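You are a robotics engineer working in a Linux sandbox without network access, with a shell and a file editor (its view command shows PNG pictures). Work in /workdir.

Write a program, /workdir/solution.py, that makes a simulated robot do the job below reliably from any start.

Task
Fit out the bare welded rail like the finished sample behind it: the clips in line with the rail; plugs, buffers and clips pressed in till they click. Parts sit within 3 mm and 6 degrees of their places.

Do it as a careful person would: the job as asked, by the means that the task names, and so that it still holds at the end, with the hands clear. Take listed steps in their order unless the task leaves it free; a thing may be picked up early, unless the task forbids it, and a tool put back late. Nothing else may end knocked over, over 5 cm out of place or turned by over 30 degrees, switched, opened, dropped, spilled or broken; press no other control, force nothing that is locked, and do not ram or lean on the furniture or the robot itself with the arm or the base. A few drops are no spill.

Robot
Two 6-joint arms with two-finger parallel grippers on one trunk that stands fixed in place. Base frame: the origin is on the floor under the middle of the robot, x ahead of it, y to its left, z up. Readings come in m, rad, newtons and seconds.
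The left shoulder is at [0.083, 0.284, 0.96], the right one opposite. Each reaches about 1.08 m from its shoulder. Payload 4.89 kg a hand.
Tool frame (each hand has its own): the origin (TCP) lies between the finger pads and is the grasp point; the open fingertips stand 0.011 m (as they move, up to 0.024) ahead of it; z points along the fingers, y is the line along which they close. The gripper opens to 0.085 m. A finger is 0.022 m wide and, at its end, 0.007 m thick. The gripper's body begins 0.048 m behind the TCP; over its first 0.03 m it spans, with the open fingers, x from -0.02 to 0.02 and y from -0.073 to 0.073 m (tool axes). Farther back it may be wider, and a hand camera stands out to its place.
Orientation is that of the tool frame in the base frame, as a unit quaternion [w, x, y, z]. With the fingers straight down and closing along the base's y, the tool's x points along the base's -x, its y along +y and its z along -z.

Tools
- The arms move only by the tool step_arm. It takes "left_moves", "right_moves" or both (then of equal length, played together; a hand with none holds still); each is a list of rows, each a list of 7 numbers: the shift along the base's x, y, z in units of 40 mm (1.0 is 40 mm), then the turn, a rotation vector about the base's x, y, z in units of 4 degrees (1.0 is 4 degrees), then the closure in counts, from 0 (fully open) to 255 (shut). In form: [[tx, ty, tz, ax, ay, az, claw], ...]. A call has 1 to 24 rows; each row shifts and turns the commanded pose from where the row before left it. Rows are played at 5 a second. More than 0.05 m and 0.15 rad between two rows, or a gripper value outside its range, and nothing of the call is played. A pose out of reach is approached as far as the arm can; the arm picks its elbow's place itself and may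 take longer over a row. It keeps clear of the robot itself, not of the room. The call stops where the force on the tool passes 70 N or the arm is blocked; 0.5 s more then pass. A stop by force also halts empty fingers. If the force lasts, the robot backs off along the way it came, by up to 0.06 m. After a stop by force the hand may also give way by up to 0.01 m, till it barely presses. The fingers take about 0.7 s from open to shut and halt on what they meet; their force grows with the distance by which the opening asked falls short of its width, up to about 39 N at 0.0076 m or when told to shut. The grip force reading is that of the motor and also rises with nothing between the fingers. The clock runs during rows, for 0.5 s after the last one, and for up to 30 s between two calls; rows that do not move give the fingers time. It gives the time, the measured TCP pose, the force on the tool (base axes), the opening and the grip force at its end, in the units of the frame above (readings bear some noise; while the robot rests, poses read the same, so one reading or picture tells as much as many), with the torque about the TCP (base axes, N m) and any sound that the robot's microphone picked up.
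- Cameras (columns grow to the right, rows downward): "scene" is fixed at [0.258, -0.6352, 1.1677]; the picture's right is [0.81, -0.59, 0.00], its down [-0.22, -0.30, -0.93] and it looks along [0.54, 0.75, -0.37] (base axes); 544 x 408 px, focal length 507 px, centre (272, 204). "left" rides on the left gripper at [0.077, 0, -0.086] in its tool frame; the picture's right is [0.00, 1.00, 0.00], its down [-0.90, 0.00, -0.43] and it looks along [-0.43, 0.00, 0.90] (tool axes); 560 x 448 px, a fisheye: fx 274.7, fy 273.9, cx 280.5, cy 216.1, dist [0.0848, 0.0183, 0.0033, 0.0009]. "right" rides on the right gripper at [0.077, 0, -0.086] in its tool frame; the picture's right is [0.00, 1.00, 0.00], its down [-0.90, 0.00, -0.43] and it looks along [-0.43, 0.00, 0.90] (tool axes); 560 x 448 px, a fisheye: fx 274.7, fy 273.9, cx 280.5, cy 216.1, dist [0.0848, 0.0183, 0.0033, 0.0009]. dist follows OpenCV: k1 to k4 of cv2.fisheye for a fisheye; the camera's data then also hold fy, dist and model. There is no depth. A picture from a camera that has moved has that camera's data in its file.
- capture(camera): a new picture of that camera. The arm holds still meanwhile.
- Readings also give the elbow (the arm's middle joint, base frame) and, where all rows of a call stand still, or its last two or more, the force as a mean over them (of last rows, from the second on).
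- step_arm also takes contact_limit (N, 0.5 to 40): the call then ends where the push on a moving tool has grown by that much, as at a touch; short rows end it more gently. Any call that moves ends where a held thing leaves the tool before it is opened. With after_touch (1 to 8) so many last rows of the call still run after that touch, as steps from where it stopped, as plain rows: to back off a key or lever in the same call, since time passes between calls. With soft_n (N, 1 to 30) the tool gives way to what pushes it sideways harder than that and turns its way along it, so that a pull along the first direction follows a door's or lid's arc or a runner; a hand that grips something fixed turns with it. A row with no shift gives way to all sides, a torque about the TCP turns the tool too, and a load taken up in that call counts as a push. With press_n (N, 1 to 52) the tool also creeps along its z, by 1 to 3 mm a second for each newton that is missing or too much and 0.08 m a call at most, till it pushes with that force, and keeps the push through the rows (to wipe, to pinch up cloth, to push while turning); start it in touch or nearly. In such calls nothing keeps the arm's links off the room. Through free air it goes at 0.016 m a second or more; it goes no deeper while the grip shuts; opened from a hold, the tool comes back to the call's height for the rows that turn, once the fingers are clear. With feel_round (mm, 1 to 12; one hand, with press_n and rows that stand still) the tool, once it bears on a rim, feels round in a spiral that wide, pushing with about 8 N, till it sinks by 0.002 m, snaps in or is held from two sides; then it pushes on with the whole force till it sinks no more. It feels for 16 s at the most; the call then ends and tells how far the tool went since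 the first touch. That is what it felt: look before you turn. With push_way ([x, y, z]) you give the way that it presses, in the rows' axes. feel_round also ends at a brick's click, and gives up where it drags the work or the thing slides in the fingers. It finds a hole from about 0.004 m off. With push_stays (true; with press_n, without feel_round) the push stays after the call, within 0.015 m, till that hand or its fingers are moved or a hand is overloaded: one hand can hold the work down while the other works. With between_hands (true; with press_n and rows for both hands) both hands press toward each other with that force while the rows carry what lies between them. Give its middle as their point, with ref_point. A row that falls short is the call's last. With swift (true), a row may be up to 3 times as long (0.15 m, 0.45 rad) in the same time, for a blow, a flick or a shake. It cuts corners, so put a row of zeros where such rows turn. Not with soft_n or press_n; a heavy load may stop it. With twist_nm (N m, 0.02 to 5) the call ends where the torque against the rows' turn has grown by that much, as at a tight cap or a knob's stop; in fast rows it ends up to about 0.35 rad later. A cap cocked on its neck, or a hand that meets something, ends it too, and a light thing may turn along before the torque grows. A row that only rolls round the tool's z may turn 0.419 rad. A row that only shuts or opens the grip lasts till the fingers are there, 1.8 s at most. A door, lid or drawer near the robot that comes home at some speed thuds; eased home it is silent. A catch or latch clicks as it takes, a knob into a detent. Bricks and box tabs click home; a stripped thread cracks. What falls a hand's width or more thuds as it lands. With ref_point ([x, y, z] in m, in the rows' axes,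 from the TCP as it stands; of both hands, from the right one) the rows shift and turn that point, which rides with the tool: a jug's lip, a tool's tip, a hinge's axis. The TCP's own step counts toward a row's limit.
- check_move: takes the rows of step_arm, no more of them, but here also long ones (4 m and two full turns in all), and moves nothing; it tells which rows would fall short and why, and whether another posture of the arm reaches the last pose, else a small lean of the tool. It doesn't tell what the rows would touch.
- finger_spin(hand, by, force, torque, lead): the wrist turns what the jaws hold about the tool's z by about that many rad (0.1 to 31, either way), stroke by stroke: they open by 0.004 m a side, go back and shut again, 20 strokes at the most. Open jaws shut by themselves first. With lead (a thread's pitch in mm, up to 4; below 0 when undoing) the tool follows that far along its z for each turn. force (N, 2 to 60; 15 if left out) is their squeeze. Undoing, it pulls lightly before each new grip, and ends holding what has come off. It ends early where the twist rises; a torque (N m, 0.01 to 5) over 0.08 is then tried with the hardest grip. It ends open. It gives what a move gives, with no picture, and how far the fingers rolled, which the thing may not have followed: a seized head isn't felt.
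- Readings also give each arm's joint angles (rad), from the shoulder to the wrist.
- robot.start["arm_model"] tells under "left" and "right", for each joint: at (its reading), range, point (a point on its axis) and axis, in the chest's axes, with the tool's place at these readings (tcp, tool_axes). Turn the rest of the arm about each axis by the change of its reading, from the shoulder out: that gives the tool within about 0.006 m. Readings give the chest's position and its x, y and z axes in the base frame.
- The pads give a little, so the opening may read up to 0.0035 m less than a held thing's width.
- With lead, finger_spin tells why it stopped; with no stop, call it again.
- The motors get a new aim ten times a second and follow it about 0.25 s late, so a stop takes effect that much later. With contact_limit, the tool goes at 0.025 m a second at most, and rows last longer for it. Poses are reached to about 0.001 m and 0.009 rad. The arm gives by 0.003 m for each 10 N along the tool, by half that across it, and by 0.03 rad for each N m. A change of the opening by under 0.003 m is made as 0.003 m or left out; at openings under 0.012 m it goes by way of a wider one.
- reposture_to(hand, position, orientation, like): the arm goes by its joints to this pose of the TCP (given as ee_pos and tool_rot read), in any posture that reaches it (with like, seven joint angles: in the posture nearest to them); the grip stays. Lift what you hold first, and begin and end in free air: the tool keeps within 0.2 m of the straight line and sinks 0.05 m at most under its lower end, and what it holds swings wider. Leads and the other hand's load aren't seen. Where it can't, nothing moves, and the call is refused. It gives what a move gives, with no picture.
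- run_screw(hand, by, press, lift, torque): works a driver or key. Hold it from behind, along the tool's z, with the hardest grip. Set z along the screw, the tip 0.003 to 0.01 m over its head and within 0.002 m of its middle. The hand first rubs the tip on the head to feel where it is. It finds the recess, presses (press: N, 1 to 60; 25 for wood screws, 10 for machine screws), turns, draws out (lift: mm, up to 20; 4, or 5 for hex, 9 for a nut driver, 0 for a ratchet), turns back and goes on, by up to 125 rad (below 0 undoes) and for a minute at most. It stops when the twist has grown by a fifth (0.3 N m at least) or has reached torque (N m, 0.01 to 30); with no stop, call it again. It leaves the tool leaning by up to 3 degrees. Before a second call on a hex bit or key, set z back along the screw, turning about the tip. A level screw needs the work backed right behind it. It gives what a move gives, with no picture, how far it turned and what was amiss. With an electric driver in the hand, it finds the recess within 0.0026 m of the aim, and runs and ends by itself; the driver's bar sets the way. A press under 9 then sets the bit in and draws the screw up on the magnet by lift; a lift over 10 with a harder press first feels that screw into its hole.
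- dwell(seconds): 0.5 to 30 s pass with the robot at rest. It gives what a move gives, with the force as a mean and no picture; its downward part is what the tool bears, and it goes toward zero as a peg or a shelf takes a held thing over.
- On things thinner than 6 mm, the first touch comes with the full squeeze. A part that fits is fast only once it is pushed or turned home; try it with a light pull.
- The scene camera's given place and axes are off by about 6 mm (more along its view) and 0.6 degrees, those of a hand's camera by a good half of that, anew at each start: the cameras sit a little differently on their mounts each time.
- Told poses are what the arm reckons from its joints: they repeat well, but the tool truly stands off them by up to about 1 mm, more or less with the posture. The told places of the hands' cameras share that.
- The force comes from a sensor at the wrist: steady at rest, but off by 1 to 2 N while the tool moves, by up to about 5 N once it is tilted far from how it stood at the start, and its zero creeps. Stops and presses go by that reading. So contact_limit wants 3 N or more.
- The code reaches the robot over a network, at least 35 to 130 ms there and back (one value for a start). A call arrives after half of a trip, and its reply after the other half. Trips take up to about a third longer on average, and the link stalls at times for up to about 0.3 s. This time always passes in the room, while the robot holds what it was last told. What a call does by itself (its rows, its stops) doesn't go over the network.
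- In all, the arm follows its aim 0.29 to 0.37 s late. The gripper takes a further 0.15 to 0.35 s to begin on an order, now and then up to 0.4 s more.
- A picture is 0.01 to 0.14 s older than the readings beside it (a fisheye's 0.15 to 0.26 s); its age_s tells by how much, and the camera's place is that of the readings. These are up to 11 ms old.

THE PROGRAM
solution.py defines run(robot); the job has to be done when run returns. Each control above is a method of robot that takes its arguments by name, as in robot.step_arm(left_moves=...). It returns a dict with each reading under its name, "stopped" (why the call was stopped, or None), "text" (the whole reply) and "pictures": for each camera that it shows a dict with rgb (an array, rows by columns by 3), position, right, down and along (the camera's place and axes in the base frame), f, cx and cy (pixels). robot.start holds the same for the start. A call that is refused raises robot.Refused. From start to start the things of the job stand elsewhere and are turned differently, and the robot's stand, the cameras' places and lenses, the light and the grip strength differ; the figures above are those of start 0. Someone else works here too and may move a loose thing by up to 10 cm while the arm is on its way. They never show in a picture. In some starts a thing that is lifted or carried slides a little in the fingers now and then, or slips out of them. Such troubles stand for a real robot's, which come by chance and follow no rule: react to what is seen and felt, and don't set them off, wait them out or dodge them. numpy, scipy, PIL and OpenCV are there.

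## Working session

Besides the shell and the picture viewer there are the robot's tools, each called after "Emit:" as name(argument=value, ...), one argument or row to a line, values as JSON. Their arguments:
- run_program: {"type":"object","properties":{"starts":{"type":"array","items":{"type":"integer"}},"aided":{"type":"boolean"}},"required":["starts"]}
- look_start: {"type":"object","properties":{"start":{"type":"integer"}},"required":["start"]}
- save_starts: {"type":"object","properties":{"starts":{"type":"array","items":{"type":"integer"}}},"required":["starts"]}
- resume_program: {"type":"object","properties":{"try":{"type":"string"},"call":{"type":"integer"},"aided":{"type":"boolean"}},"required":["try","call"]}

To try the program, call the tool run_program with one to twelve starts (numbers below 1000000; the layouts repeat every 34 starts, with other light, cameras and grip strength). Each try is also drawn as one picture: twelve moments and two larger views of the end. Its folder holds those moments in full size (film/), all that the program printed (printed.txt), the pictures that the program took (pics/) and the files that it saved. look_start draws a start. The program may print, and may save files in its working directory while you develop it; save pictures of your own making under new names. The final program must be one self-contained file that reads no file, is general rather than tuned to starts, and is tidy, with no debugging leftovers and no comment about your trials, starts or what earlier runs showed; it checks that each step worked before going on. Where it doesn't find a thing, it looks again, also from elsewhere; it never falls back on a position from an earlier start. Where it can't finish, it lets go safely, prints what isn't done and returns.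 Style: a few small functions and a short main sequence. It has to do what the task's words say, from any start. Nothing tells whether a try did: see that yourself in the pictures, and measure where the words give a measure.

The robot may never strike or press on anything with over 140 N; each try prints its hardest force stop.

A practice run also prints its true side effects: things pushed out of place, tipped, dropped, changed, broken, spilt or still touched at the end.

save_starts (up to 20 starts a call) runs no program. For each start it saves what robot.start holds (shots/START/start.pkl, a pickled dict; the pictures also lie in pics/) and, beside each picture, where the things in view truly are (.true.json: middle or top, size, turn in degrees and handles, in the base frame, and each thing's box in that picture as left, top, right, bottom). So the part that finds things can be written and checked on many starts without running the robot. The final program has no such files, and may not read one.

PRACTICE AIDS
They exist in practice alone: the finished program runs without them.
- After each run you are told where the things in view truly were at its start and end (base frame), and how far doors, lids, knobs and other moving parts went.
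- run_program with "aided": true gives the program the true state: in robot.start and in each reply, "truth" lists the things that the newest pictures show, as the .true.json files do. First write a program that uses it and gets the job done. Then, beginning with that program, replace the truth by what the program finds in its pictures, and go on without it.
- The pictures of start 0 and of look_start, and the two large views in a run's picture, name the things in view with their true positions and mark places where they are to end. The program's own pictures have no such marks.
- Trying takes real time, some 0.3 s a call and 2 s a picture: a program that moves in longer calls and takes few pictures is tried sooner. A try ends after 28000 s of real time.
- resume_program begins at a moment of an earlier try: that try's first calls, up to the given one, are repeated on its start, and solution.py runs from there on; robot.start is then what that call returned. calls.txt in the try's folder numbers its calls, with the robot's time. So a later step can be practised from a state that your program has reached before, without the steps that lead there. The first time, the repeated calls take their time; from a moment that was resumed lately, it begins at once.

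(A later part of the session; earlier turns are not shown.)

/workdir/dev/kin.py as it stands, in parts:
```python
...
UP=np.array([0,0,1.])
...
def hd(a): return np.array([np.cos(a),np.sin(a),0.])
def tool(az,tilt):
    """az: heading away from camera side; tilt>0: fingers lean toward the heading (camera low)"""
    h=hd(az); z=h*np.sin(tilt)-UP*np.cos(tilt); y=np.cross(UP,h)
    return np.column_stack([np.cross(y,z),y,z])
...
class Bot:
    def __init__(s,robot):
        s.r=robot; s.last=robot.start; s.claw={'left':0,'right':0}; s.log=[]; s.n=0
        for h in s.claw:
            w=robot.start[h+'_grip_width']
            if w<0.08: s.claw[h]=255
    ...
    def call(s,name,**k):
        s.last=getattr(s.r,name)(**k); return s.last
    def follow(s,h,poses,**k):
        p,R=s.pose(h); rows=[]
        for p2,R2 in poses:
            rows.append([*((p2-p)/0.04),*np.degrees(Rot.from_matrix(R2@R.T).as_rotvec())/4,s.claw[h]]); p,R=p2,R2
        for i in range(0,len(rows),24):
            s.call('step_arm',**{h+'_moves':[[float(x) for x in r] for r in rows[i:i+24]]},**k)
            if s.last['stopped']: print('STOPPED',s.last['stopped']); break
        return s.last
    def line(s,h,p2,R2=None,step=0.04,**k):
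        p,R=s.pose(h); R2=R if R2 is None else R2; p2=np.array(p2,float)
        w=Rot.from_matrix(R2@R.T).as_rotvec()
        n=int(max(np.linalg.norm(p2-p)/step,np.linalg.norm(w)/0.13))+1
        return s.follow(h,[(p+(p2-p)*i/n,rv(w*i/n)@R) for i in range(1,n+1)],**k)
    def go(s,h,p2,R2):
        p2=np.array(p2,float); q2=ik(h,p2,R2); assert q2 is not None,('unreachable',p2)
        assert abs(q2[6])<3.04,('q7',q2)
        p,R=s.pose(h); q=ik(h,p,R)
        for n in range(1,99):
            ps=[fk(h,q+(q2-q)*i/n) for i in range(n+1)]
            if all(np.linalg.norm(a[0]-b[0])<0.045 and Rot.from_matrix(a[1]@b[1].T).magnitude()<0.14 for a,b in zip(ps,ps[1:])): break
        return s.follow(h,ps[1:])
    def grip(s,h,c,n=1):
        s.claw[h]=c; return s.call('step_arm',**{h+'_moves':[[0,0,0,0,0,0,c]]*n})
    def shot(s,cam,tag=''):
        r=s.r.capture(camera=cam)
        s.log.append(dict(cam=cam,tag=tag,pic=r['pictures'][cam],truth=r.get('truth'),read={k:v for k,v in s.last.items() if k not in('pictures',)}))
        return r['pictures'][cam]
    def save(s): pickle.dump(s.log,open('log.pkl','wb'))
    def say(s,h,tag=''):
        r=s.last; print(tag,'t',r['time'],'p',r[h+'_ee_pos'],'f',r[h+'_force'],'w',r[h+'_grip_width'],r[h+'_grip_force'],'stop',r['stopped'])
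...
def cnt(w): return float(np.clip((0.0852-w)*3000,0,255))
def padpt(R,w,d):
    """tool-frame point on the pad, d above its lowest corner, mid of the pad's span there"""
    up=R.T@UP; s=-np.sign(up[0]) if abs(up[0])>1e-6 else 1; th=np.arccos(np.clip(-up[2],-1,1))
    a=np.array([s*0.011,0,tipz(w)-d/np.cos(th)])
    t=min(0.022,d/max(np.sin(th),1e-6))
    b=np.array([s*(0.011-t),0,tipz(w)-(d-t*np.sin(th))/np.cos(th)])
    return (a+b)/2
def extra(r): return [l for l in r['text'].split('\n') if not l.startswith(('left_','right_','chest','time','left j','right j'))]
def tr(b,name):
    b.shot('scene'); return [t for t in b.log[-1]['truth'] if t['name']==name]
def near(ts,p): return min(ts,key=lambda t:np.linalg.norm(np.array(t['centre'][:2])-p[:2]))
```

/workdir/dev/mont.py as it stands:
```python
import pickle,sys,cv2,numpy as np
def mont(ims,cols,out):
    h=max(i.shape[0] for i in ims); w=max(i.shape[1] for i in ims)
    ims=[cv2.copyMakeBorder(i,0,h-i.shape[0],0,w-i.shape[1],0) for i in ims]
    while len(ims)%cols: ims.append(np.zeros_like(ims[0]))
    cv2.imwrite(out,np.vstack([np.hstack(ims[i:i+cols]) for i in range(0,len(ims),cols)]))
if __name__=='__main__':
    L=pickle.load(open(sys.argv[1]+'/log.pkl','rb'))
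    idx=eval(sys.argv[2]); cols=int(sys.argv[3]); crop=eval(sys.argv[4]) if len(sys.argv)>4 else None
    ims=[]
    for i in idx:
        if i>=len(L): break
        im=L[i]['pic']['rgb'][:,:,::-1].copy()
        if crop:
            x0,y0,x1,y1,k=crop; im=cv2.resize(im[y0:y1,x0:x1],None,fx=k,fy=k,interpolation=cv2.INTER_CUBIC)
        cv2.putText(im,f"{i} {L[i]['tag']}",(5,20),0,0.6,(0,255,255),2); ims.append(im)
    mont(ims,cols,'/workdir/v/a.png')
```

Emit:
run_program(
  starts=[5],
  aided=true,
)

```text
start 5: the program ran to its end; ended at 179 s after 150 calls; force stops 0; side effects: none; picture: runs/006_start5/film.png
truly, at the start (base frame, m): welded rail middle [0.887, 0.055, 0.79], turned -90.0 degrees; collar bush middle [0.657, 0.079, 0.763], turned 123.0 degrees; collar bush middle [0.754, 0.008, 0.763], turned -89.0 degrees; tube plug middle [0.639, -0.242, 0.751], turned 14.0 degrees; rubber buffer middle [0.807, 0.036, 0.751], turned -128.0 degrees; cable clip middle [0.713, 0.249, 0.763], turned -108.0 degrees; tube plug middle [0.774, -0.146, 0.751], turned -69.0 degrees; rubber buffer middle [0.625, -0.079, 0.751], turned 46.0 degrees; cable clip middle [0.722, 0.126, 0.749], turned -59.0 degrees; clip block middle [0.72, 0.273, 0.749], turned -108.0 degrees; bush block middle [0.7, -0.05, 0.761], turned -90.0 degrees
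truly, at the end (base frame, m): welded rail middle [0.868, 0.044, 0.79], turned -77.0 degrees; collar bush middle [0.657, 0.079, 0.763], turned 123.0 degrees; collar bush middle [0.893, -0.063, 0.767], turned -92.0 degrees; tube plug middle [0.639, -0.242, 0.751], turned 14.0 degrees; rubber buffer middle [0.887, -0.011, 0.793], turned -176.0 degrees; cable clip middle [0.875, 0.195, 0.751], turned -72.0 degrees; tube plug middle [0.907, -0.122, 0.839], turned -77.0 degrees; rubber buffer middle [0.625, -0.079, 0.751], turned 46.0 degrees; cable clip middle [0.722, 0.126, 0.749], turned -59.0 degrees; clip block middle [0.72, 0.273, 0.749], turned -108.0 degrees; bush block middle [0.7, -0.05, 0.761], turned -90.0 degrees
 [1.7, -0.9, 30.8] [-0.03, 0.07, -0.01] 0.0208 []
[{'name': 'rubber buffer', 'centre': [0.887, -0.011, 0.793], 'size': [0.022, 0.022, 0.027], 'yaw': -176.0, 'tilt': 0, 'foot_top_z': [0.78, 0.807]}, {'name': 'rubber buffer', 'centre': [0.625, -0.079, 0.751], 'size': [0.022, 0.022, 0.027], 'yaw': 46.0, 'tilt': 90, 'foot_top_z': [0.74, 0.762]}]
down t 136.4 p [0.7081, 0.2506, 0.7863] f [-0.3, -0.2, 0.8] w 0.0416 0.1 stop None
[0.70787433 0.25066543 0.78642262]
grip t 137.9 p [0.708, 0.2506, 0.7864] f [-0.6, -0.3, 1.2] w 0.022 75.7 stop None
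lift t 139.6 p [0.7078, 0.2508, 0.8161] f [-0.2, -0.5, 0.2] w 0.022 75.8 stop None
   0.013 [ 0.7  0.1 12. ] [-0.7, 0.3, 0.3] [-0.06, -0.1, 0.0] 0.022 []
   0.012 [ 0.9  0.1 11. ] [-0.2, 0.1, 0.5] [-0.03, -0.02, -0.01] 0.022 []
   0.011 [ 0.9  0.2 10.1] [0.2, 0.0, 0.2] [-0.01, 0.02, -0.02] 0.022 []
   0.01 [0.9 0.1 9. ] [0.2, 0.6, 0.3] [-0.09, 0.02, -0.03] 0.022 []
   0.009 [ 0.9 -0.1  8.1] [-0.1, 0.5, 0.2] [-0.06, -0.02, -0.02] 0.022 []
   0.008 [0.9 0.1 7.1] [0.2, 0.4, 0.2] [-0.06, 0.02, -0.01] 0.022 []
   0.007 [0.9 0.  6. ] [0.3, 0.2, 0.0] [-0.04, 0.02, 0.01] 0.022 []
   0.006 [0.7 0.  5.1] [-0.4, 0.1, 0.6] [-0.04, -0.03, 0.01] 0.022 []
   0.005 [ 0.9 -0.1  4.1] [0.5, 0.8, 0.6] [-0.12, 0.08, -0.03] 0.022 []
   0.004 [ 0.5 -0.1  3. ] [-0.5, 0.1, 0.4] [-0.04, -0.07, 0.0] 0.022 []
   0.003 [ 0.6 -0.1  1.8] [-0.6, 0.6, 0.1] [-0.11, -0.08, -0.02] 0.022 []
   0.002 [0.5 0.1 1. ] [-1.0, 0.0, 0.5] [-0.02, -0.11, -0.01] 0.022 []
   0.001 [ 0.8  0.  -0.1] [-0.5, 0.0, 0.5] [-0.02, -0.06, -0.02] 0.022 []
   0.0 [ 0.6 -0.1 -1.3] [0.0, 0.6, 0.5] [-0.1, 0.0, -0.04] 0.022 []
   -0.001 [ 0.6  0.2 -2.3] [0.0, 0.3, 0.6] [-0.06, 0.01, -0.03] 0.022 []
   -0.002 [ 0.7  0.1 -3.1] [-0.3, 0.4, 0.7] [-0.06, -0.02, -0.03] 0.022 []
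   -0.003 [ 0.7 -0.2 -4.1] [-0.5, 0.1, 0.4] [-0.03, -0.07, -0.02] 0.022 []
   -0.004 [ 0.7 -0.2 -4.2] [-0.6, 0.3, 0.5] [-0.05, -0.08, -0.03] 0.022 []
   -0.005 [ 0.8  0.  -6. ] [-0.4, 0.3, 0.5] [-0.05, -0.06, -0.01] 0.022 []
   -0.006 [ 0.8  0.  -7. ] [-0.6, 0.0, 0.6] [-0.02, -0.08, 0.0] 0.022 []
   -0.007 [ 0.1  0.8 -8.1] [-0.3, -0.1, 0.7] [0.01, -0.01, 0.01] 0.022 []
   -0.008 [ 0.1  0.8 -9.1] [-0.1, 0.1, 0.6] [0.0, 0.0, -0.01] 0.022 []
[{'name': 'cable clip', 'centre': [0.875, 0.195, 0.751], 'size': [0.022, 0.018, 0.03], 'yaw': -72.0, 'tilt': 90, 'foot_top_z': [0.74, 0.762]}, {'name': 'cable clip', 'centre': [0.722, 0.126, 0.749], 'size': [0.022, 0.018, 0.03], 'yaw': -59.0, 'tilt': 90, 'foot_top_z': [0.74, 0.758]}]
```

```bash
cd /workdir; head -75 runs/006_start5/printed.txt | cut -c1-220; python3 - <<'E'
import pickle
L=pickle.load(open('/workdir/runs/006_start5/log.pkl','rb'))
for i,l in enumerate(L): print(i,l['cam'],l['tag'],l['read']['time'],[ (t['centre'],t['yaw']) for t in l['truth'] if t['name']=='welded rail'])
E
python3 dev/mont.py runs/006_start5 "[1,2,3,5,7,10,11,12,14,19,21,23]" 3
```

```text
down t 5.2 p [0.7732, -0.1465, 0.7819] f [0.3, 0.6, 1.6] w 0.0604 0.1 stop None
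[ 0.77305694 -0.14636201  0.78208948]
grip t 7.6 p [0.7731, -0.1465, 0.782] f [0.1, 0.7, 1.5] w 0.04 73.8 stop None
lift t 9.2 p [0.7731, -0.1465, 0.8124] f [0.8, 0.7, -0.3] w 0.04 74.0 stop None
   0.02 [ 0.9 -0.3 18.1] [1.0, -0.3, 1.2] [0.03, 0.2, 0.01] 0.04 []
   0.018 [ 0.9 -0.4 16.2] [0.6, 0.1, 1.9] [-0.02, 0.18, -0.01] 0.04 []
   0.016 [ 0.6 -0.1 14.3] [0.9, 1.2, 1.7] [-0.03, 0.15, -0.03] 0.04 []
   0.014 [ 0.7  0.2 12.3] [0.6, 1.4, 1.2] [0.08, 0.18, -0.02] 0.04 []
   0.012 [ 0.5  0.  10.2] [0.6, 0.1, 1.6] [-0.02, 0.16, -0.01] 0.04 []
   0.01 [0.7 0.3 8. ] [0.9, -0.1, 1.5] [0.0, 0.19, 0.0] 0.04 []
   0.008 [0.6 0.1 6. ] [1.2, 0.1, 1.1] [-0.02, 0.22, -0.01] 0.04 []
   0.006 [0.5 0.3 4.2] [0.4, 0.0, 2.0] [0.01, 0.09, -0.01] 0.04 []
   0.004 [0.5 0.3 4.1] [0.1, 0.1, 4.6] [-0.01, 0.09, -0.02] 0.04 []
   0.002 [0.8 0.1 4. ] [-1.0, 0.7, 8.1] [0.09, 0.16, -0.02] 0.04 []
   0.0 [0.9 0.2 4. ] [-0.9, -0.8, 11.2] [0.07, 0.1, -0.02] 0.04 []
   -0.002 [0.7 0.1 4. ] [0.3, 0.2, 14.0] [0.07, 0.06, -0.02] 0.04 []
   -0.004 [0.8 0.2 4. ] [-1.9, -1.0, 17.4] [0.06, 0.15, -0.05] 0.04 []
   -0.006 [0.7 0.2 3.9] [-0.6, -0.3, 20.1] [0.07, 0.14, -0.02] 0.04 []
   -0.008 [0.8 0.3 3.9] [-3.5, -1.7, 23.7] [0.05, 0.19, -0.08] 0.04 []
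[{'name': 'tube plug', 'centre': [0.639, -0.242, 0.751], 'size': [0.04, 0.04, 0.023], 'yaw': 14.0, 'tilt': 0, 'foot_top_z': [0.74, 0.763]}, {'name': 'tube plug', 'centre': [0.887, -0.115, 0.839], 'size': [0.04, 0.04, 0.0
down t 43.0 p [0.7518, 0.0072, 0.8042] f [0.2, 0.1, 1.3] w 0.0436 0.1 stop None
[0.75142235 0.00720264 0.80446132]
grip t 44.7 p [0.7518, 0.0071, 0.8045] f [0.0, 0.7, 1.3] w 0.0244 75.4 stop None
lift t 46.2 p [0.7516, 0.007, 0.8346] f [0.6, -0.4, -0.5] w 0.0244 75.9 stop None
   0.042 [ 0.2  0.7 38.2] [-0.3, 0.2, 0.6] [-0.05, 0.02, -0.02] 0.0244 []
   0.039 [ 0.3  0.5 35.5] [0.4, -1.5, 0.5] [-0.02, 0.08, 0.01] 0.024 []
   0.036 [ 0.2  0.7 32.2] [0.1, 0.0, 0.6] [-0.08, 0.08, -0.02] 0.024 []
   0.033 [ 0.3  0.3 29. ] [0.3, -0.4, 1.2] [0.01, 0.12, 0.0] 0.024 []
   0.03 [ 0.1  0.5 27.5] [-0.5, 0.5, 4.1] [-0.22, 0.04, -0.04] 0.024 []
   0.027 [ 0.3  0.1 27. ] [-2.0, -0.5, 10.5] [-0.98, 0.05, -0.29] 0.024 []
   0.024 [ 0.1 -0.2 26.1] [-1.5, -1.1, 11.9] [-0.86, -0.1, -0.28] 0.0244 []
   0.021 [ 0.8 -0.5 26. ] [-3.0, -2.0, 18.0] [-1.09, -0.15, -0.54] 0.0244 []
   0.018 [ 0.4 -0.5 25.4] [-0.6, -0.9, 16.7] [-0.71, 0.12, -0.28] 0.0244 []
   0.015 [ 1.2 -0.  22.4] [-1.4, 0.5, 19.0] [-0.92, -0.03, -0.28] 0.0244 []
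   0.012 [ 1.2  0.1 22.2] [-3.6, 0.0, 23.4] [-1.32, -0.15, -0.52] 0.0244 []
   0.009 [ 1.2  0.1 21.9] [-4.5, -0.2, 27.8] [-1.32, -0.14, -0.5] 0.0244 []
   0.006 [ 1.6 -0.6 10.8] [3.0, -0.9, 9.3] [-0.44, -0.15, -0.07] 0.0244 []
   0.003 [ 1.6 -0.6 10.8] [-1.5, -2.0, 17.3] [-1.29, -0.3, -0.27] 0.0244 []
   -0.0 [ 1.6 -0.6 10.5] [-2.9, -2.5, 22.6] [-1.34, -0.18, -0.22] 0.0244 []
[{'name': 'collar bush', 'centre': [0.657, 0.079, 0.763], 'size': [0.025, 0.025, 0.046], 'yaw': 123.0, 'tilt': 0, 'foot_top_z': [0.74, 0.786]}, {'name': 'collar bush', 'centre': [0.893, -0.063, 0.767], 'size': [0.025, 0.
{'name': 'rubber buffer', 'centre': [0.807, 0.036, 0.751], 'size': [0.022, 0.022, 0.027], 'yaw': -128.0, 'tilt': 90, 'foot_top_z': [0.74, 0.762]}
down t 82.7 p [0.7958, 0.0218, 0.7667] f [0.0, 0.7, 2.1] w 0.042 0.0 stop None
[0.79568854 0.02152199 0.7669292 ]
grip t 84.4 p [0.7959, 0.0217, 0.767] f [0.3, 0.4, 2.2] w 0.0208 75.7 stop None
lift t 86.0 p [0.7953, 0.021, 0.7965] f [-0.5, 0.8, 0.9] w 0.0208 75.8 stop None
   0.014 [ 0.1 -0.2 13.4] [1.1, -0.7, 2.5] [0.04, 0.37, 0.04] 0.0208 []
   0.013 [ 0.  -0.1 12.3] [1.1, -0.8, 2.3] [0.05, 0.35, 0.05] 0.0208 []
   0.012 [-0.1 -0.  11.5] [1.0, -0.4, 2.5] [0.01, 0.36, 0.02] 0.0208 []
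   0.011 [ 0.1  0.1 10.6] [1.3, -0.5, 3.8] [0.0, 0.37, 0.02] 0.0208 []
   0.01 [ 0.1  0.1 10.6] [1.5, -0.4, 5.2] [0.0, 0.35, 0.02] 0.0208 []
   0.009 [ 0.   0.1 10.6] [1.6, -0.5, 6.6] [0.01, 0.35, 0.02] 0.0208 []
   0.008 [ 0.   0.1 10.6] [1.4, -0.7, 8.4] [0.01, 0.34, 0.02] 0.0208 []
   0.007 [ 0.   0.1 10.5] [1.2, -0.6, 9.8] [-0.03, 0.32, 0.0] 0.0208 []
   0.006 [-0.1  0.2 10.5] [1.0, -0.9, 11.1] [0.0, 0.29, 0.02] 0.0208 []
   0.005 [-0.1  0.2 10.5] [0.9, -1.1, 12.9] [-0.01, 0.28, 0.02] 0.0208 []
   0.004 [ 0.   0.2 10.4] [0.8, -1.1, 14.7] [-0.01, 0.28, 0.02] 0.0208 []
   0.003 [ 0.   0.3 10.4] [0.4, -1.2, 16.2] [-0.02, 0.22, 0.01] 0.0208 []
   0.002 [ 0.   0.3 10.4] [0.4, -1.2, 17.8] [-0.01, 0.19, 0.01] 0.0208 []
   0.001 [ 0.1  0.3 10.4] [0.2, -1.3, 19.4] [-0.02, 0.17, 0.01] 0.0208 []
   0.0 [ 0.1  0.4 10.3] [0.3, -1.5, 21.2] [-0.03, 0.2, 0.01] 0.0208 []
   -0.001 [ 0.2  0.5 10.3] [-0.2, -1.5, 22.7] [-0.04, 0.15, 0.0] 0.0208 []
   -0.002 [ 0.3  0.5 10.3] [-0.1, -1.8, 24.2] [-0.03, 0.14, 0.01] 0.0208 []
   -0.003 [ 0.4  0.6 10.2] [-0.5, -1.8, 25.8] [-0.05, 0.12, -0.01] 0.0208 []
   -0.004 [ 0.2  0.5 10.2] [1.8, -0.9, 27.4] [0.0, 0.07, 0.01] 0.0208 []
   -0.005 [ 0.4  0.6 10.2] [-0.9, -2.0, 29.2] [-0.06, 0.14, -0.03] 0.0208 []
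   -0.006 [ 0.3  0.6 10.1] [1.7, -0.9, 30.8] [-0.03, 0.07, -0.01] 0.0208 []
[{'name': 'rubber buffer', 'centre': [0.887, -0.011, 0.793], 'size': [0.022, 0.022, 0.027], 'yaw': -176.0, 'tilt': 0, 'foot_top_z': [0.78, 0.807]}, {'name': 'rubber buffer', 'centre': [0.625, -0.079, 0.751], 'size': [0.0
down t 136.4 p [0.7081, 0.2506, 0.7863] f [-0.3, -0.2, 0.8] w 0.0416 0.1 stop None
[0.70787433 0.25066543 0.78642262]
grip t 137.9 p [0.708, 0.2506, 0.7864] f [-0.6, -0.3, 1.2] w 0.022 75.7 stop None
lift t 139.6 p [0.7078, 0.2508, 0.8161] f [-0.2, -0.5, 0.2] w 0.022 75.8 stop None
   0.013 [ 0.7  0.1 12. ] [-0.7, 0.3, 0.3] [-0.06, -0.1, 0.0] 0.022 []
   0.012 [ 0.9  0.1 11. ] [-0.2, 0.1, 0.5] [-0.03, -0.02, -0.01] 0.022 []
   0.011 [ 0.9  0.2 10.1] [0.2, 0.0, 0.2] [-0.01, 0.02, -0.02] 0.022 []
   0.01 [0.9 0.1 9. ] [0.2, 0.6, 0.3] [-0.09, 0.02, -0.03] 0.022 []
0 scene  0.0 [([0.887, 0.055, 0.79], -90.0)]
1 right grip 7.6 [([0.887, 0.055, 0.79], -90.0)]
2 right held 10.6 [([0.887, 0.055, 0.79], -90.0)]
3 right above 13.6 [([0.887, 0.055, 0.79], -90.0)]
4 scene  13.6 [([0.887, 0.055, 0.79], -90.0)]
5 right in 34.1 [([0.887, 0.055, 0.79], -90.0)]
6 scene  34.1 [([0.887, 0.055, 0.79], -90.0)]
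7 right after 37.9 [([0.887, 0.055, 0.79], -90.0)]
8 scene  37.9 [([0.887, 0.055, 0.79], -90.0)]
9 scene  37.9 [([0.887, 0.055, 0.79], -90.0)]
10 right grip 44.7 [([0.887, 0.055, 0.79], -90.0)]
11 right held 47.5 [([0.887, 0.055, 0.79], -90.0)]
12 right above 51.2 [([0.887, 0.055, 0.79], -90.0)]
13 scene  51.2 [([0.887, 0.055, 0.79], -90.0)]
14 right in 71.5 [([0.87, 0.048, 0.79], -78.0)]
15 scene  71.5 [([0.87, 0.048, 0.79], -78.0)]
16 right after 74.4 [([0.869, 0.044, 0.79], -77.0)]
17 scene  74.4 [([0.869, 0.044, 0.79], -77.0)]
18 scene  74.4 [([0.869, 0.044, 0.79], -77.0)]
19 right grip 84.4 [([0.869, 0.044, 0.79], -77.0)]
20 right held 87.3 [([0.869, 0.044, 0.79], -77.0)]
21 right above 94.8 [([0.869, 0.044, 0.79], -77.0)]
22 scene  94.8 [([0.869, 0.044, 0.79], -77.0)]
23 right in 123.1 [([0.869, 0.044, 0.79], -77.0)]
24 scene  123.1 [([0.869, 0.044, 0.79], -77.0)]
25 right after 127.3 [([0.869, 0.044, 0.79], -77.0)]
26 scene  127.3 [([0.869, 0.044, 0.79], -77.0)]
27 scene  131.2 [([0.869, 0.044, 0.79], -77.0)]
28 left grip 137.9 [([0.869, 0.044, 0.79], -77.0)]
29 left held 141.0 [([0.869, 0.044, 0.79], -77.0)]
30 left above 145.5 [([0.869, 0.044, 0.79], -77.0)]
31 scene  145.5 [([0.869, 0.044, 0.79], -77.0)]
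32 left in 175.3 [([0.869, 0.044, 0.79], -77.0)]
33 scene  175.3 [([0.869, 0.044, 0.79], -77.0)]
34 left after 178.2 [([0.868, 0.044, 0.79], -77.0)]
35 scene  178.2 [([0.868, 0.044, 0.79], -77.0)]
```

View /workdir/v/a.png

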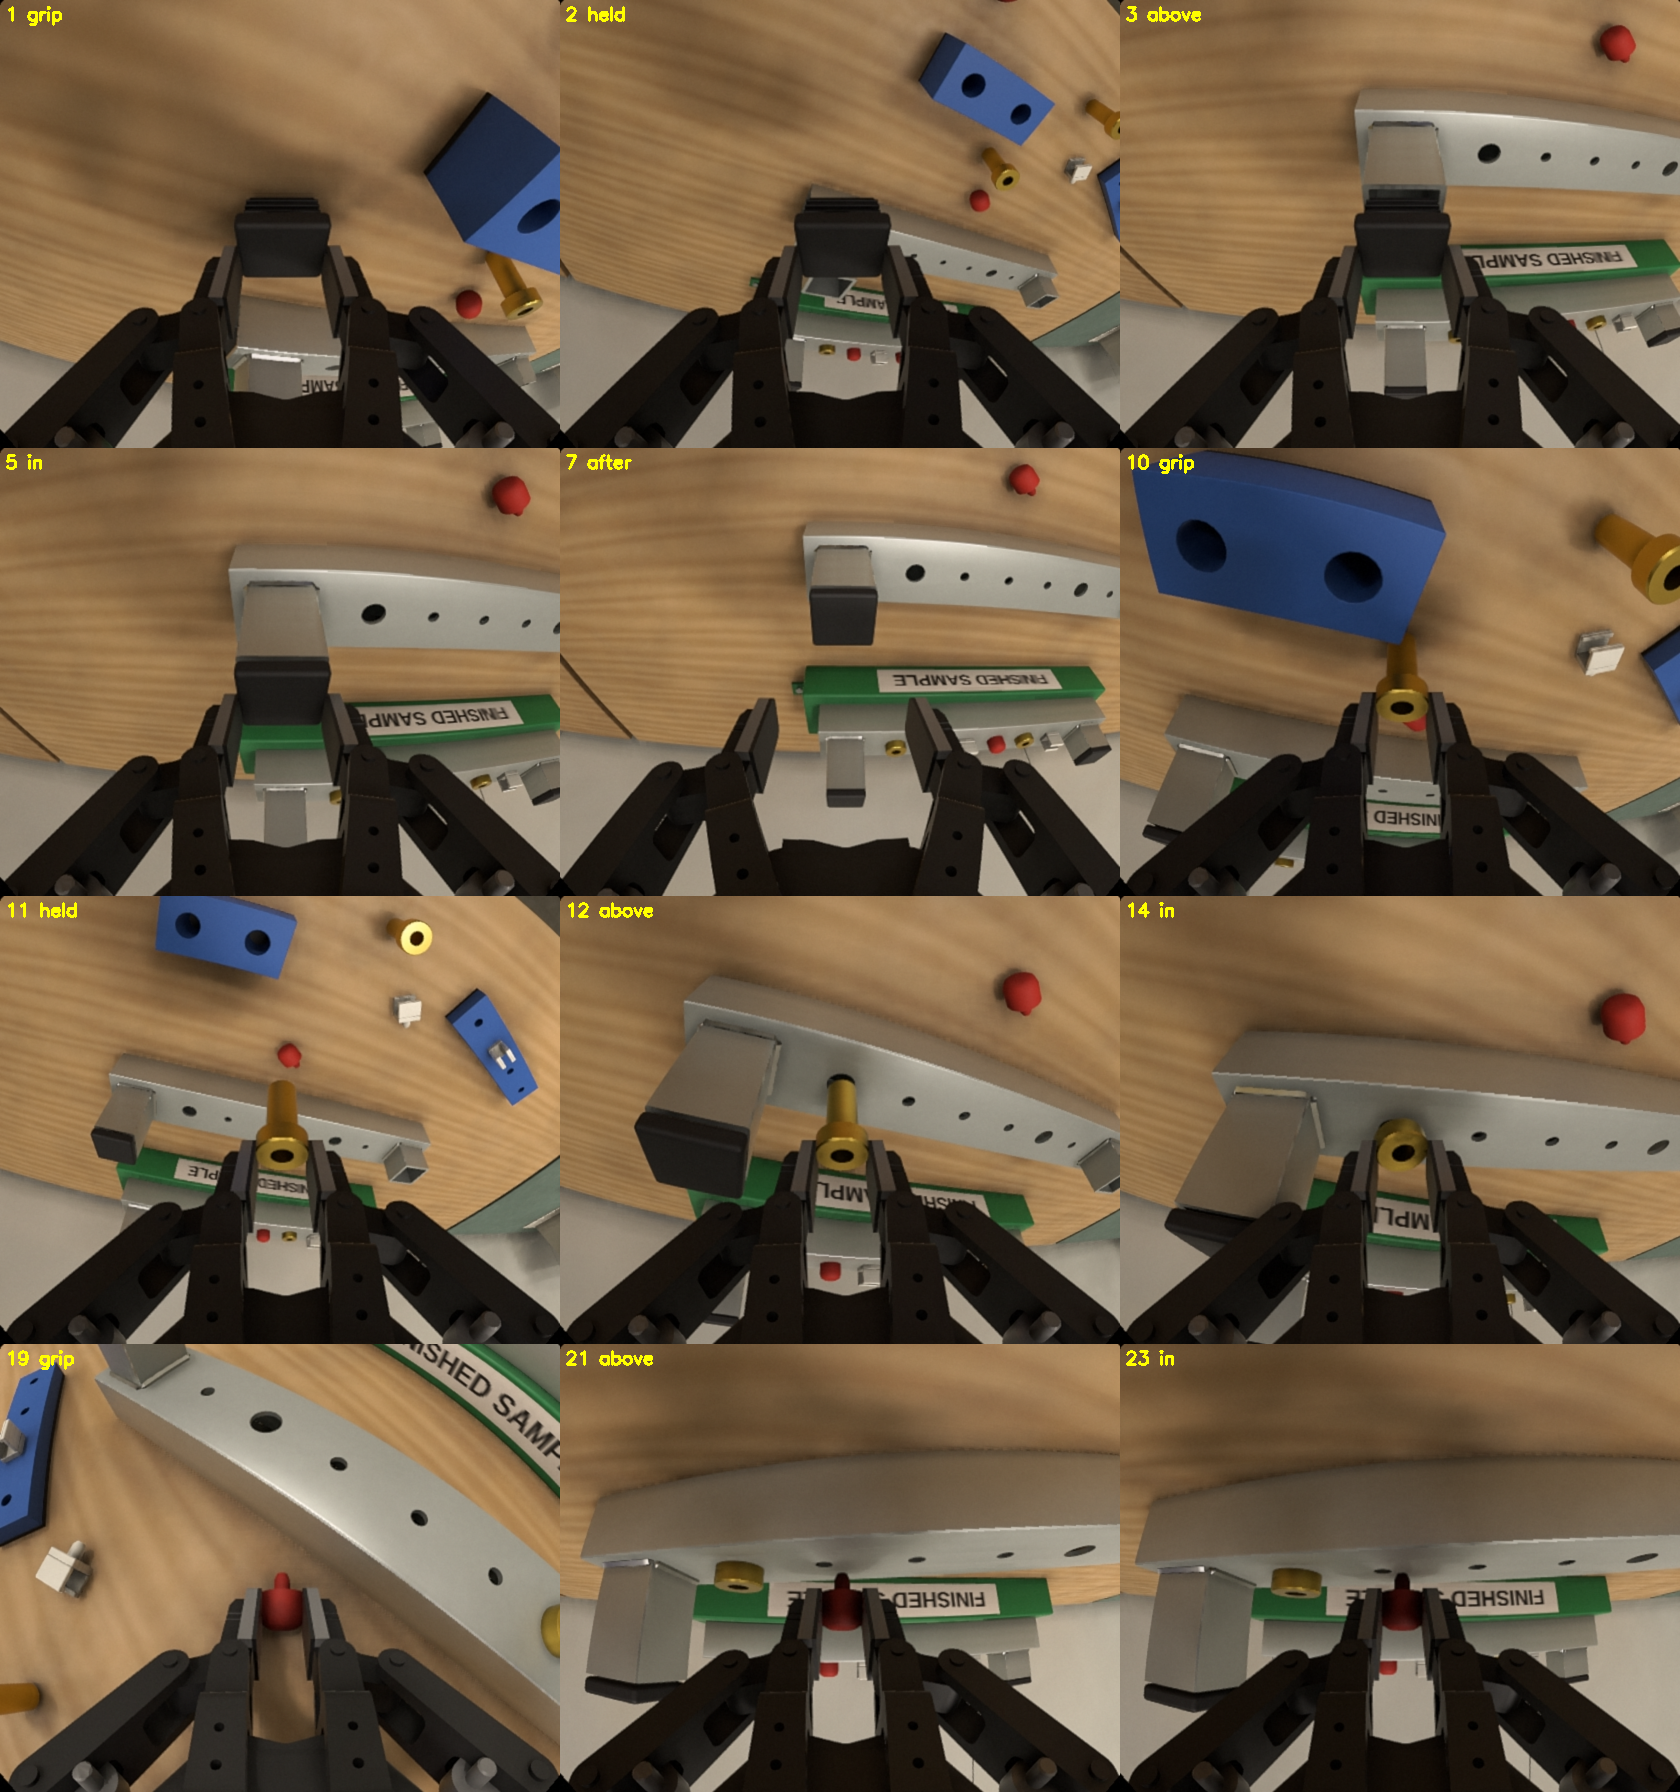

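```bash
cd /workdir; cat > dev/e3.py <<'E'
def pick(b,h,P,R,w,d,shift=0):
    g=padpt(R,w,d); b.claw[h]=cnt(w+0.02)
    p=np.array(P)-R@g
    b.go(h,p+0.1*UP,R); b.line(h,p+0.02*UP); b.line(h,p,step=0.005,contact_limit=8); b.say(h,'down')
    b.grip(h,255); b.say(h,'grip')
    b.line(h,p+0.03*UP,step=0.01); b.line(h,p+0.13*UP); b.shot(h,'held'); return g
def rep(b,h,p,tag):
    r=b.last; print('  ',tag,r['time'],((np.array(r[h+'_ee_pos'])-p)*1000).round(1),r[h+'_force'],r[h+'_grip_width'],[e for e in extra(r) if 'mean' not in e],[k for k in r if not k.startswith(('left','right','chest')) and k not in('text','time','truth','pictures','stopped')])
def rows(b,h,n,d=(0,0,0),**k): return b.call('step_arm',**{h+'_moves':[[*[float(x)/0.04 for x in d],0,0,0,b.claw[h]]]*n},**k)
def run(robot):
    b=Bot(robot)
    rail=np.array([0.8865,0.0545,0.78]); ax=hd(-np.pi/2)
    h='right'
    # buffer
    t=near(tr(b,'rubber buffer'),[.807,.036]); 
    t=near(tr(b,'collar bush'),[.754,.008]); R=tool(0.3,0.7)
    g=pick(b,h,[*t['centre'][:2],0.782],R,0.024,0.004)
    p=rail+0.11*ax+UP*0.004-R@g
    b.go(h,p+0.1*UP,R); b.line(h,p+0.042*UP,step=0.01); b.shot(h,'above')
    b.line(h,p+0.02*UP,step=0.004,contact_limit=5); rep(b,h,p,'bush')
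    b.grip(h,cnt(0.03)); rep(b,h,p,'open'); b.line(h,p+0.1*UP);rep(b,h,p,'up'); b.shot(h,'after'); print(tr(b,'collar bush'))
    t=near(tr(b,'rubber buffer'),[.807,.036]); print(t); a=np.radians(t['yaw']); R=tool(a,-np.pi/4)
    g=pick(b,h,np.array(t['centre'])+hd(a)*0.009,R,0.022,0.009)
    R=tool(0.1,np.pi/4); p=rail+0.066*ax+UP*0.0115-R@g
    b.go(h,p+0.1*UP,R); b.line(h,p+0.014*UP,step=0.01); b.shot(h,'above')
    for i in range(18):
        b.call('step_arm',**{h+'_moves':[[0,0,-1/40,0,0,0,255]]+[[0]*6+[255]]*2}); rep(b,h,p,i)
    b.shot(h,'in'); print(tr(b,'rubber buffer'))
    for f in (20,35,50):
        rows(b,h,8,press_n=f,push_way=[0,0,-1]); rep(b,h,p,f'press{f}')
    b.shot(h,'in')
    b.grip(h,cnt(0.035)); rep(b,h,p,'open'); b.line(h,p+0.05*UP);rep(b,h,p,'up'); b.shot(h,'after'); print(tr(b,'rubber buffer'))
    R=tool(0.1,0.35); g=np.array([0.007,0,0.0243]); p=rail+0.066*ax+UP*0.016-R@g
    b.grip(h,cnt(0.004)); b.line(h,p+0.012*UP,R); rep(b,h,p,'over')
    b.line(h,p-0.003*UP,step=0.003,contact_limit=4); rep(b,h,p,'touch'); b.shot(h,'touch')
    for f in (10,20,35,50):
        rows(b,h,8,press_n=f,push_way=[0,0,-1]); rep(b,h,p,f'press{f}')
    b.shot(h,'pressed'); b.line(h,p+0.1*UP); rep(b,h,p,'up'); print(tr(b,'rubber buffer'))
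    # plug
    t=near(tr(b,'tube plug'),[.774,-.146]); R=tool(np.radians(t['yaw']+90),0.35)
    g=pick(b,h,[*t['centre'][:2],0.760],R,0.04,0.003)
    R=tool(0,0.35); p=rail+0.17*ax+UP*(0.06+0.004)-R@g
    b.go(h,p+0.05*UP,R); b.line(h,p+[0.002,0.0015,0.02],step=0.01); b.shot(h,'above')
    b.line(h,p+[0.002,0.0015,0],step=0.003,contact_limit=4); rep(b,h,p,'touch')
    rows(b,h,3,press_n=10,push_way=[0,0,-1],feel_round=5); rep(b,h,p,'feel')
    for f in (20,35,50):
        rows(b,h,8,press_n=f,push_way=[0,0,-1]); rep(b,h,p,f'press{f}')
    b.shot(h,'in')
    b.grip(h,cnt(0.06)); b.line(h,p+0.08*UP); b.shot(h,'after'); print(tr(b,'tube plug'),tr(b,'welded rail'))
    b.go(h,[0.65,-0.35,1.0],tool(0,0))
    h='left'
    t=near(tr(b,'cable clip'),[.713,.249]); R=tool(np.radians(t['yaw']+90),0.3)
    g=pick(b,h,[*t['centre'][:2],0.769],R,0.022,0.009)
    R=tool(0,0.3); p=rail-0.11*ax+UP*0.011-R@g
    b.go(h,p+0.1*UP,R); b.line(h,p+[0.002,-0.002,0.013],step=0.01); b.shot(h,'above'); b.shot('scene')
    b.line(h,p+[0.002,-0.002,0],step=0.003,contact_limit=4); rep(b,h,p,'touch')
    rows(b,h,3,press_n=10,push_way=[0,0,-1],feel_round=5); rep(b,h,p,'feel');b.shot(h,'in')
    for f in (20,35,50):
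        rows(b,h,8,press_n=f,push_way=[0,0,-1]); rep(b,h,p,f'press{f}')
    b.shot(h,'in')
    b.grip(h,cnt(0.035)); b.line(h,p+0.1*UP); b.shot(h,'after'); print(tr(b,'cable clip'))
    b.save()
E
cat dev/kin.py dev/e3.py > solution.py
```

```text
(no output)
```

Emit:
run_program(
  starts=[5],
  aided=true,
)

```text
start 5: the program ran to its end; ended at 182 s after 113 calls; force stops 0; side effects: none; picture: runs/007_start5/film.png
truly, at the start (base frame, m): welded rail middle [0.887, 0.055, 0.79], turned -90.0 degrees; collar bush middle [0.657, 0.079, 0.763], turned 123.0 degrees; collar bush middle [0.754, 0.008, 0.763], turned -89.0 degrees; tube plug middle [0.639, -0.242, 0.751], turned 14.0 degrees; rubber buffer middle [0.807, 0.036, 0.751], turned -128.0 degrees; cable clip middle [0.713, 0.249, 0.763], turned -108.0 degrees; tube plug middle [0.774, -0.146, 0.751], turned -69.0 degrees; rubber buffer middle [0.625, -0.079, 0.751], turned 46.0 degrees; cable clip middle [0.722, 0.126, 0.749], turned -59.0 degrees; clip block middle [0.72, 0.273, 0.749], turned -108.0 degrees; bush block middle [0.7, -0.05, 0.761], turned -90.0 degrees
truly, at the end (base frame, m): welded rail middle [0.88, 0.055, 0.79], turned -92.0 degrees; collar bush middle [0.657, 0.079, 0.763], turned 123.0 degrees; collar bush middle [0.876, -0.055, 0.767], turned -79.0 degrees; tube plug middle [0.639, -0.242, 0.751], turned 14.0 degrees; rubber buffer middle [0.796, 0.138, 0.751], turned -50.0 degrees; cable clip middle [0.884, 0.165, 0.785], turned -90.0 degrees; tube plug middle [0.882, -0.109, 0.851], turned -90.0 degrees; rubber buffer middle [0.625, -0.079, 0.751], turned 46.0 degrees; cable clip middle [0.722, 0.126, 0.749], turned -59.0 degrees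; clip block middle [0.72, 0.273, 0.749], turned -108.0 degrees; bush block middle [0.7, -0.05, 0.761], turned -90.0 degrees
25] f [0.1, -0.1, 1.4] w 0.04 74.1 stop None
STOPPED stopped in row 4 (right hand): the force on the tool changed by as much as was asked; the commanded pose now lies on the row's line, as far along as the tool got
   touch 105.5 [ 2.4  0.8 16.6] [0.4, -0.2, 1.9] 0.04 ["stopped in row 4 (right hand): the force on the tool changed by as much as was asked; the commanded pose now lies on the row's line, as far along as the tool got"] ['stopped in row 4 (right hand)']
   feel 122.9 [-2.5  2.9 16.4] [-1.3, -2.6, 9.6] 0.04 ['the right tool went since the first touch: [-0.0049, 0.0021, 0.0]'] ['the right tool went since the first touch']
   press20 125.2 [-2.   3.3 16.4] [0.1, -1.1, 18.8] 0.04 [] []
   press35 127.5 [-2.1  3.3 16.4] [-2.1, -3.8, 34.0] 0.04 [] []
   press50 129.8 [-2.2  3.4 16.1] [-7.5, -6.3, 49.0] 0.04 [] []
[{'name': 'tube plug', 'centre': [0.639, -0.242, 0.751], 'size': [0.04, 0.04, 0.023], 'yaw': 14.0, 'tilt': 0, 'foot_top_z': [0.74, 0.763]}, {'name': 'tube plug', 'centre': [0.885, -0.112, 0.851], 'size': [0.04, 0.04, 0.023], 'yaw': -90.0, 'tilt': 0, 'foot_top_z': [0.84, 0.863]}] [{'name': 'welded rail', 'centre': [0.885, 0.052, 0.79], 'size': [0.4, 0.06, 0.1], 'yaw': -93.0, 'tilt': 0, 'foot_top_z': [0.74, 0.84]}]
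down t 141.6 p [0.7072, 0.251, 0.7866] f [-0.6, -0.2, 0.8] w 0.0423 0.0 stop None
grip t 143.3 p [0.7073, 0.251, 0.7868] f [-0.6, -0.2, 1.1] w 0.022 75.8 stop None
STOPPED stopped in row 4 (left hand): the force on the tool changed by as much as was asked; the commanded pose now lies on the row's line, as far along as the tool got
   touch 152.1 [ 2.7 -2.   9.5] [0.2, 0.5, -0.1] 0.022 ["stopped in row 4 (left hand): the force on the tool changed by as much as was asked; the commanded pose now lies on the row's line, as far along as the tool got"] ['stopped in row 4 (left hand)']
   feel 170.3 [-2.2  1.2  1.4] [-2.5, -5.4, 7.6] 0.022 ['the left tool went since the first touch: [-0.0046, 0.0026, 0.0]'] ['the left tool went since the first touch']
   press20 172.8 [-2.   1.2  1.1] [-4.8, -4.8, 20.3] 0.022 [] []
   press35 175.1 [-2.4  0.8  0.3] [-7.5, -3.3, 34.6] 0.022 ['heard: snap'] ['heard']
   press50 177.5 [-2.5  0.8  0.2] [-14.6, -2.7, 50.0] 0.022 [] []
[{'name': 'cable clip', 'centre': [0.884, 0.165, 0.785], 'size': [0.022, 0.018, 0.03], 'yaw': -90.0, 'tilt': 0, 'foot_top_z': [0.77, 0.8]}, {'name': 'cable clip', 'centre': [0.722, 0.126, 0.749], 'size': [0.022, 0.018, 0.03], 'yaw': -59.0, 'tilt': 90, 'foot_top_z': [0.74, 0.758]}]
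```

```bash
cd /workdir; cat $(ls -d runs/* | tail -1)/printed.txt | cut -c1-420
```

```text
down t 5.8 p [0.7464, 0.0048, 0.8032] f [1.8, 0.8, 1.8] w 0.044 0.1 stop None
grip t 7.9 p [0.7464, 0.0048, 0.8035] f [1.8, 0.7, 2.2] w 0.0244 75.5 stop None
STOPPED stopped in row 6 (right hand): the force on the tool changed by as much as was asked; the commanded pose now lies on the row's line, as far along as the tool got
   bush 16.6 [ 0.4  0.  26.1] [1.3, 0.4, 2.8] 0.0244 ["stopped in row 6 (right hand): the force on the tool changed by as much as was asked; the commanded pose now lies on the row's line, as far along as the tool got"] ['stopped in row 6 (right hand)']
   open 17.9 [ 0.4  0.  26.1] [1.2, 0.1, 2.4] 0.03 [] []
   up 19.1 [ 0.1 -0.1 99.1] [0.6, 0.4, 1.1] 0.03 [] []
[{'name': 'collar bush', 'centre': [0.657, 0.079, 0.763], 'size': [0.025, 0.025, 0.046], 'yaw': 123.0, 'tilt': 0, 'foot_top_z': [0.74, 0.786]}, {'name': 'collar bush', 'centre': [0.887, -0.055, 0.767], 'size': [0.025, 0.025, 0.046], 'yaw': -84.0, 'tilt': 0, 'foot_top_z': [0.744, 0.79]}]
{'name': 'rubber buffer', 'centre': [0.807, 0.036, 0.751], 'size': [0.022, 0.022, 0.027], 'yaw': -128.0, 'tilt': 90, 'foot_top_z': [0.74, 0.762]}
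down t 27.4 p [0.7955, 0.0209, 0.767] f [0.1, 0.0, 2.6] w 0.042 0.0 stop None
grip t 29.1 p [0.7954, 0.0209, 0.7671] f [0.0, 0.3, 2.5] w 0.0 60.8 stop None
   0 40.6 [-0.1 -0.2 12.5] [1.6, -0.1, 1.9] 0.0 [] []
   1 42.0 [-0.1 -0.3 11.6] [1.6, -0.2, 2.2] 0.0 [] []
   2 43.3 [ 0.  -0.5 10.5] [2.0, 0.0, 2.1] 0.0 [] []
   3 44.6 [ 0.1 -0.3  9.6] [1.4, -0.2, 2.4] 0.0 [] []
   4 46.0 [ 0.1 -0.3  8.8] [1.9, -0.6, 2.4] 0.0 [] []
   5 47.3 [ 0.  -0.5  7.6] [2.0, -0.2, 2.4] 0.0 [] []
   6 48.6 [-0.1 -0.4  6.6] [1.9, -0.5, 2.3] 0.0 [] []
   7 50.0 [ 0.  -0.2  5.6] [1.6, -0.3, 2.5] 0.0 [] []
   8 51.3 [ 0.  -0.5  4.8] [1.7, -0.6, 2.4] 0.0 [] []
   9 52.6 [-0.2 -0.3  3.8] [2.0, -0.5, 2.6] 0.0 [] []
   10 53.9 [-0.2 -0.3  3.7] [2.6, -0.4, 5.2] 0.0 [] []
   11 55.3 [-0.3 -0.3  3.7] [2.1, -0.5, 6.8] 0.0 [] []
   12 56.6 [-0.3 -0.4  3.7] [1.8, -1.0, 8.3] 0.0 [] []
   13 58.0 [-0.3 -0.4  3.7] [1.3, -1.1, 9.7] 0.0 [] []
   14 59.3 [-0.4 -0.4  3.6] [1.1, -1.2, 11.4] 0.0 [] []
   15 60.6 [-0.4 -0.4  3.6] [1.2, -1.4, 12.9] 0.0 [] []
   16 62.0 [-0.4 -0.4  3.6] [0.9, -1.4, 14.5] 0.0 [] []
   17 63.3 [-0.5 -0.4  3.6] [0.6, -1.5, 16.2] 0.0 [] []
[{'name': 'rubber buffer', 'centre': [0.796, 0.138, 0.751], 'size': [0.022, 0.022, 0.027], 'yaw': -50.0, 'tilt': 90, 'foot_top_z': [0.736, 0.767]}, {'name': 'rubber buffer', 'centre': [0.625, -0.079, 0.751], 'size': [0.022, 0.022, 0.027], 'yaw': 46.0, 'tilt': 90, 'foot_top_z': [0.74, 0.762]}]
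   press20 65.9 [-0.6 -0.4  3.5] [0.3, -2.0, 20.9] 0.0 [] []
   press35 68.3 [-0.7 -0.5  3.3] [-5.2, -5.3, 34.8] 0.0 [] []
   press50 70.6 [-1.  -0.5  3.1] [-7.0, -6.8, 50.1] 0.0 [] []
   open 73.0 [-1.2 -0.5  3.3] [1.5, -0.6, 1.7] 0.0348 [] []
   up 74.2 [ 0.9  0.6 20.6] [1.2, 0.1, 1.6] 0.0348 [] []
[{'name': 'rubber buffer', 'centre': [0.796, 0.138, 0.751], 'size': [0.022, 0.022, 0.027], 'yaw': -50.0, 'tilt': 90, 'foot_top_z': [0.736, 0.767]}, {'name': 'rubber buffer', 'centre': [0.625, -0.079, 0.751], 'size': [0.022, 0.022, 0.027], 'yaw': 46.0, 'tilt': 90, 'foot_top_z': [0.74, 0.762]}]
   over 77.4 [-0.6  0.1 12. ] [-0.1, -0.5, 0.9] 0.004 [] []
   touch 79.1 [ 1.   0.2 -3.5] [0.1, -0.4, 1.9] 0.004 [] []
   press10 82.4 [  1.1   0.1 -15.9] [1.0, 0.1, 8.2] 0.0 [] []
   press20 84.8 [  1.4   0.5 -17.7] [-1.7, -0.5, 18.9] 0.0 [] []
   press35 87.2 [  1.2   0.5 -17.9] [-5.6, -3.1, 35.0] 0.0 [] []
   press50 89.5 [  1.1   0.5 -18.1] [-9.5, -5.2, 49.4] 0.0 [] []
STOPPED stopped in row 3 (right hand): the held thing left the tool; the commanded pose is now the measured one
   up 91.0 [-0.4 -0.7 68.8] [0.1, 0.1, 0.8] 0.004 ['stopped in row 3 (right hand): the held thing left the tool; the commanded pose is now the measured one'] ['stopped in row 3 (right hand)']
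[{'name': 'rubber buffer', 'centre': [0.796, 0.138, 0.751], 'size': [0.022, 0.022, 0.027], 'yaw': -50.0, 'tilt': 90, 'foot_top_z': [0.736, 0.767]}, {'name': 'rubber buffer', 'centre': [0.625, -0.079, 0.751], 'size': [0.022, 0.022, 0.027], 'yaw': 46.0, 'tilt': 90, 'foot_top_z': [0.74, 0.762]}]
down t 95.9 p [0.7737, -0.1469, 0.7823] f [0.0, -0.3, 1.2] w 0.0604 0.0 stop None
grip t 98.3 p [0.7737, -0.1469, 0.7825] f [0.1, -0.1, 1.4] w 0.04 74.1 stop None
STOPPED stopped in row 4 (right hand): the force on the tool changed by as much as was asked; the commanded pose now lies on the row's line, as far along as the tool got
   touch 105.5 [ 2.4  0.8 16.6] [0.4, -0.2, 1.9] 0.04 ["stopped in row 4 (right hand): the force on the tool changed by as much as was asked; the commanded pose now lies on the row's line, as far along as the tool got"] ['stopped in row 4 (right hand)']
   feel 122.9 [-2.5  2.9 16.4] [-1.3, -2.6, 9.6] 0.04 ['the right tool went since the first touch: [-0.0049, 0.0021, 0.0]'] ['the right tool went since the first touch']
   press20 125.2 [-2.   3.3 16.4] [0.1, -1.1, 18.8] 0.04 [] []
   press35 127.5 [-2.1  3.3 16.4] [-2.1, -3.8, 34.0] 0.04 [] []
   press50 129.8 [-2.2  3.4 16.1] [-7.5, -6.3, 49.0] 0.04 [] []
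[{'name': 'tube plug', 'centre': [0.639, -0.242, 0.751], 'size': [0.04, 0.04, 0.023], 'yaw': 14.0, 'tilt': 0, 'foot_top_z': [0.74, 0.763]}, {'name': 'tube plug', 'centre': [0.885, -0.112, 0.851], 'size': [0.04, 0.04, 0.023], 'yaw': -90.0, 'tilt': 0, 'foot_top_z': [0.84, 0.863]}] [{'name': 'welded rail', 'centre': [0.885, 0.052, 0.79], 'size': [0.4, 0.06, 0.1], 'yaw': -93.0, 'tilt': 0, 'foot_top_z': [0.74, 0.84]}]
down t 141.6 p [0.7072, 0.251, 0.7866] f [-0.6, -0.2, 0.8] w 0.0423 0.0 stop None
grip t 143.3 p [0.7073, 0.251, 0.7868] f [-0.6, -0.2, 1.1] w 0.022 75.8 stop None
STOPPED stopped in row 4 (left hand): the force on the tool changed by as much as was asked; the commanded pose now lies on the row's line, as far along as the tool got
   touch 152.1 [ 2.7 -2.   9.5] [0.2, 0.5, -0.1] 0.022 ["stopped in row 4 (left hand): the force on the tool changed by as much as was asked; the commanded pose now lies on the row's line, as far along as the tool got"] ['stopped in row 4 (left hand)']
   feel 170.3 [-2.2  1.2  1.4] [-2.5, -5.4, 7.6] 0.022 ['the left tool went since the first touch: [-0.0046, 0.0026, 0.0]'] ['the left tool went since the first touch']
   press20 172.8 [-2.   1.2  1.1] [-4.8, -4.8, 20.3] 0.022 [] []
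   press35 175.1 [-2.4  0.8  0.3] [-7.5, -3.3, 34.6] 0.022 ['heard: snap'] ['heard']
   press50 177.5 [-2.5  0.8  0.2] [-14.6, -2.7, 50.0] 0.022 [] []
[{'name': 'cable clip', 'centre': [0.884, 0.165, 0.785], 'size': [0.022, 0.018, 0.03], 'yaw': -90.0, 'tilt': 0, 'foot_top_z': [0.77, 0.8]}, {'name': 'cable clip', 'centre': [0.722, 0.126, 0.749], 'size': [0.022, 0.018, 0.03], 'yaw': -59.0, 'tilt': 90, 'foot_top_z': [0.74, 0.758]}]
```

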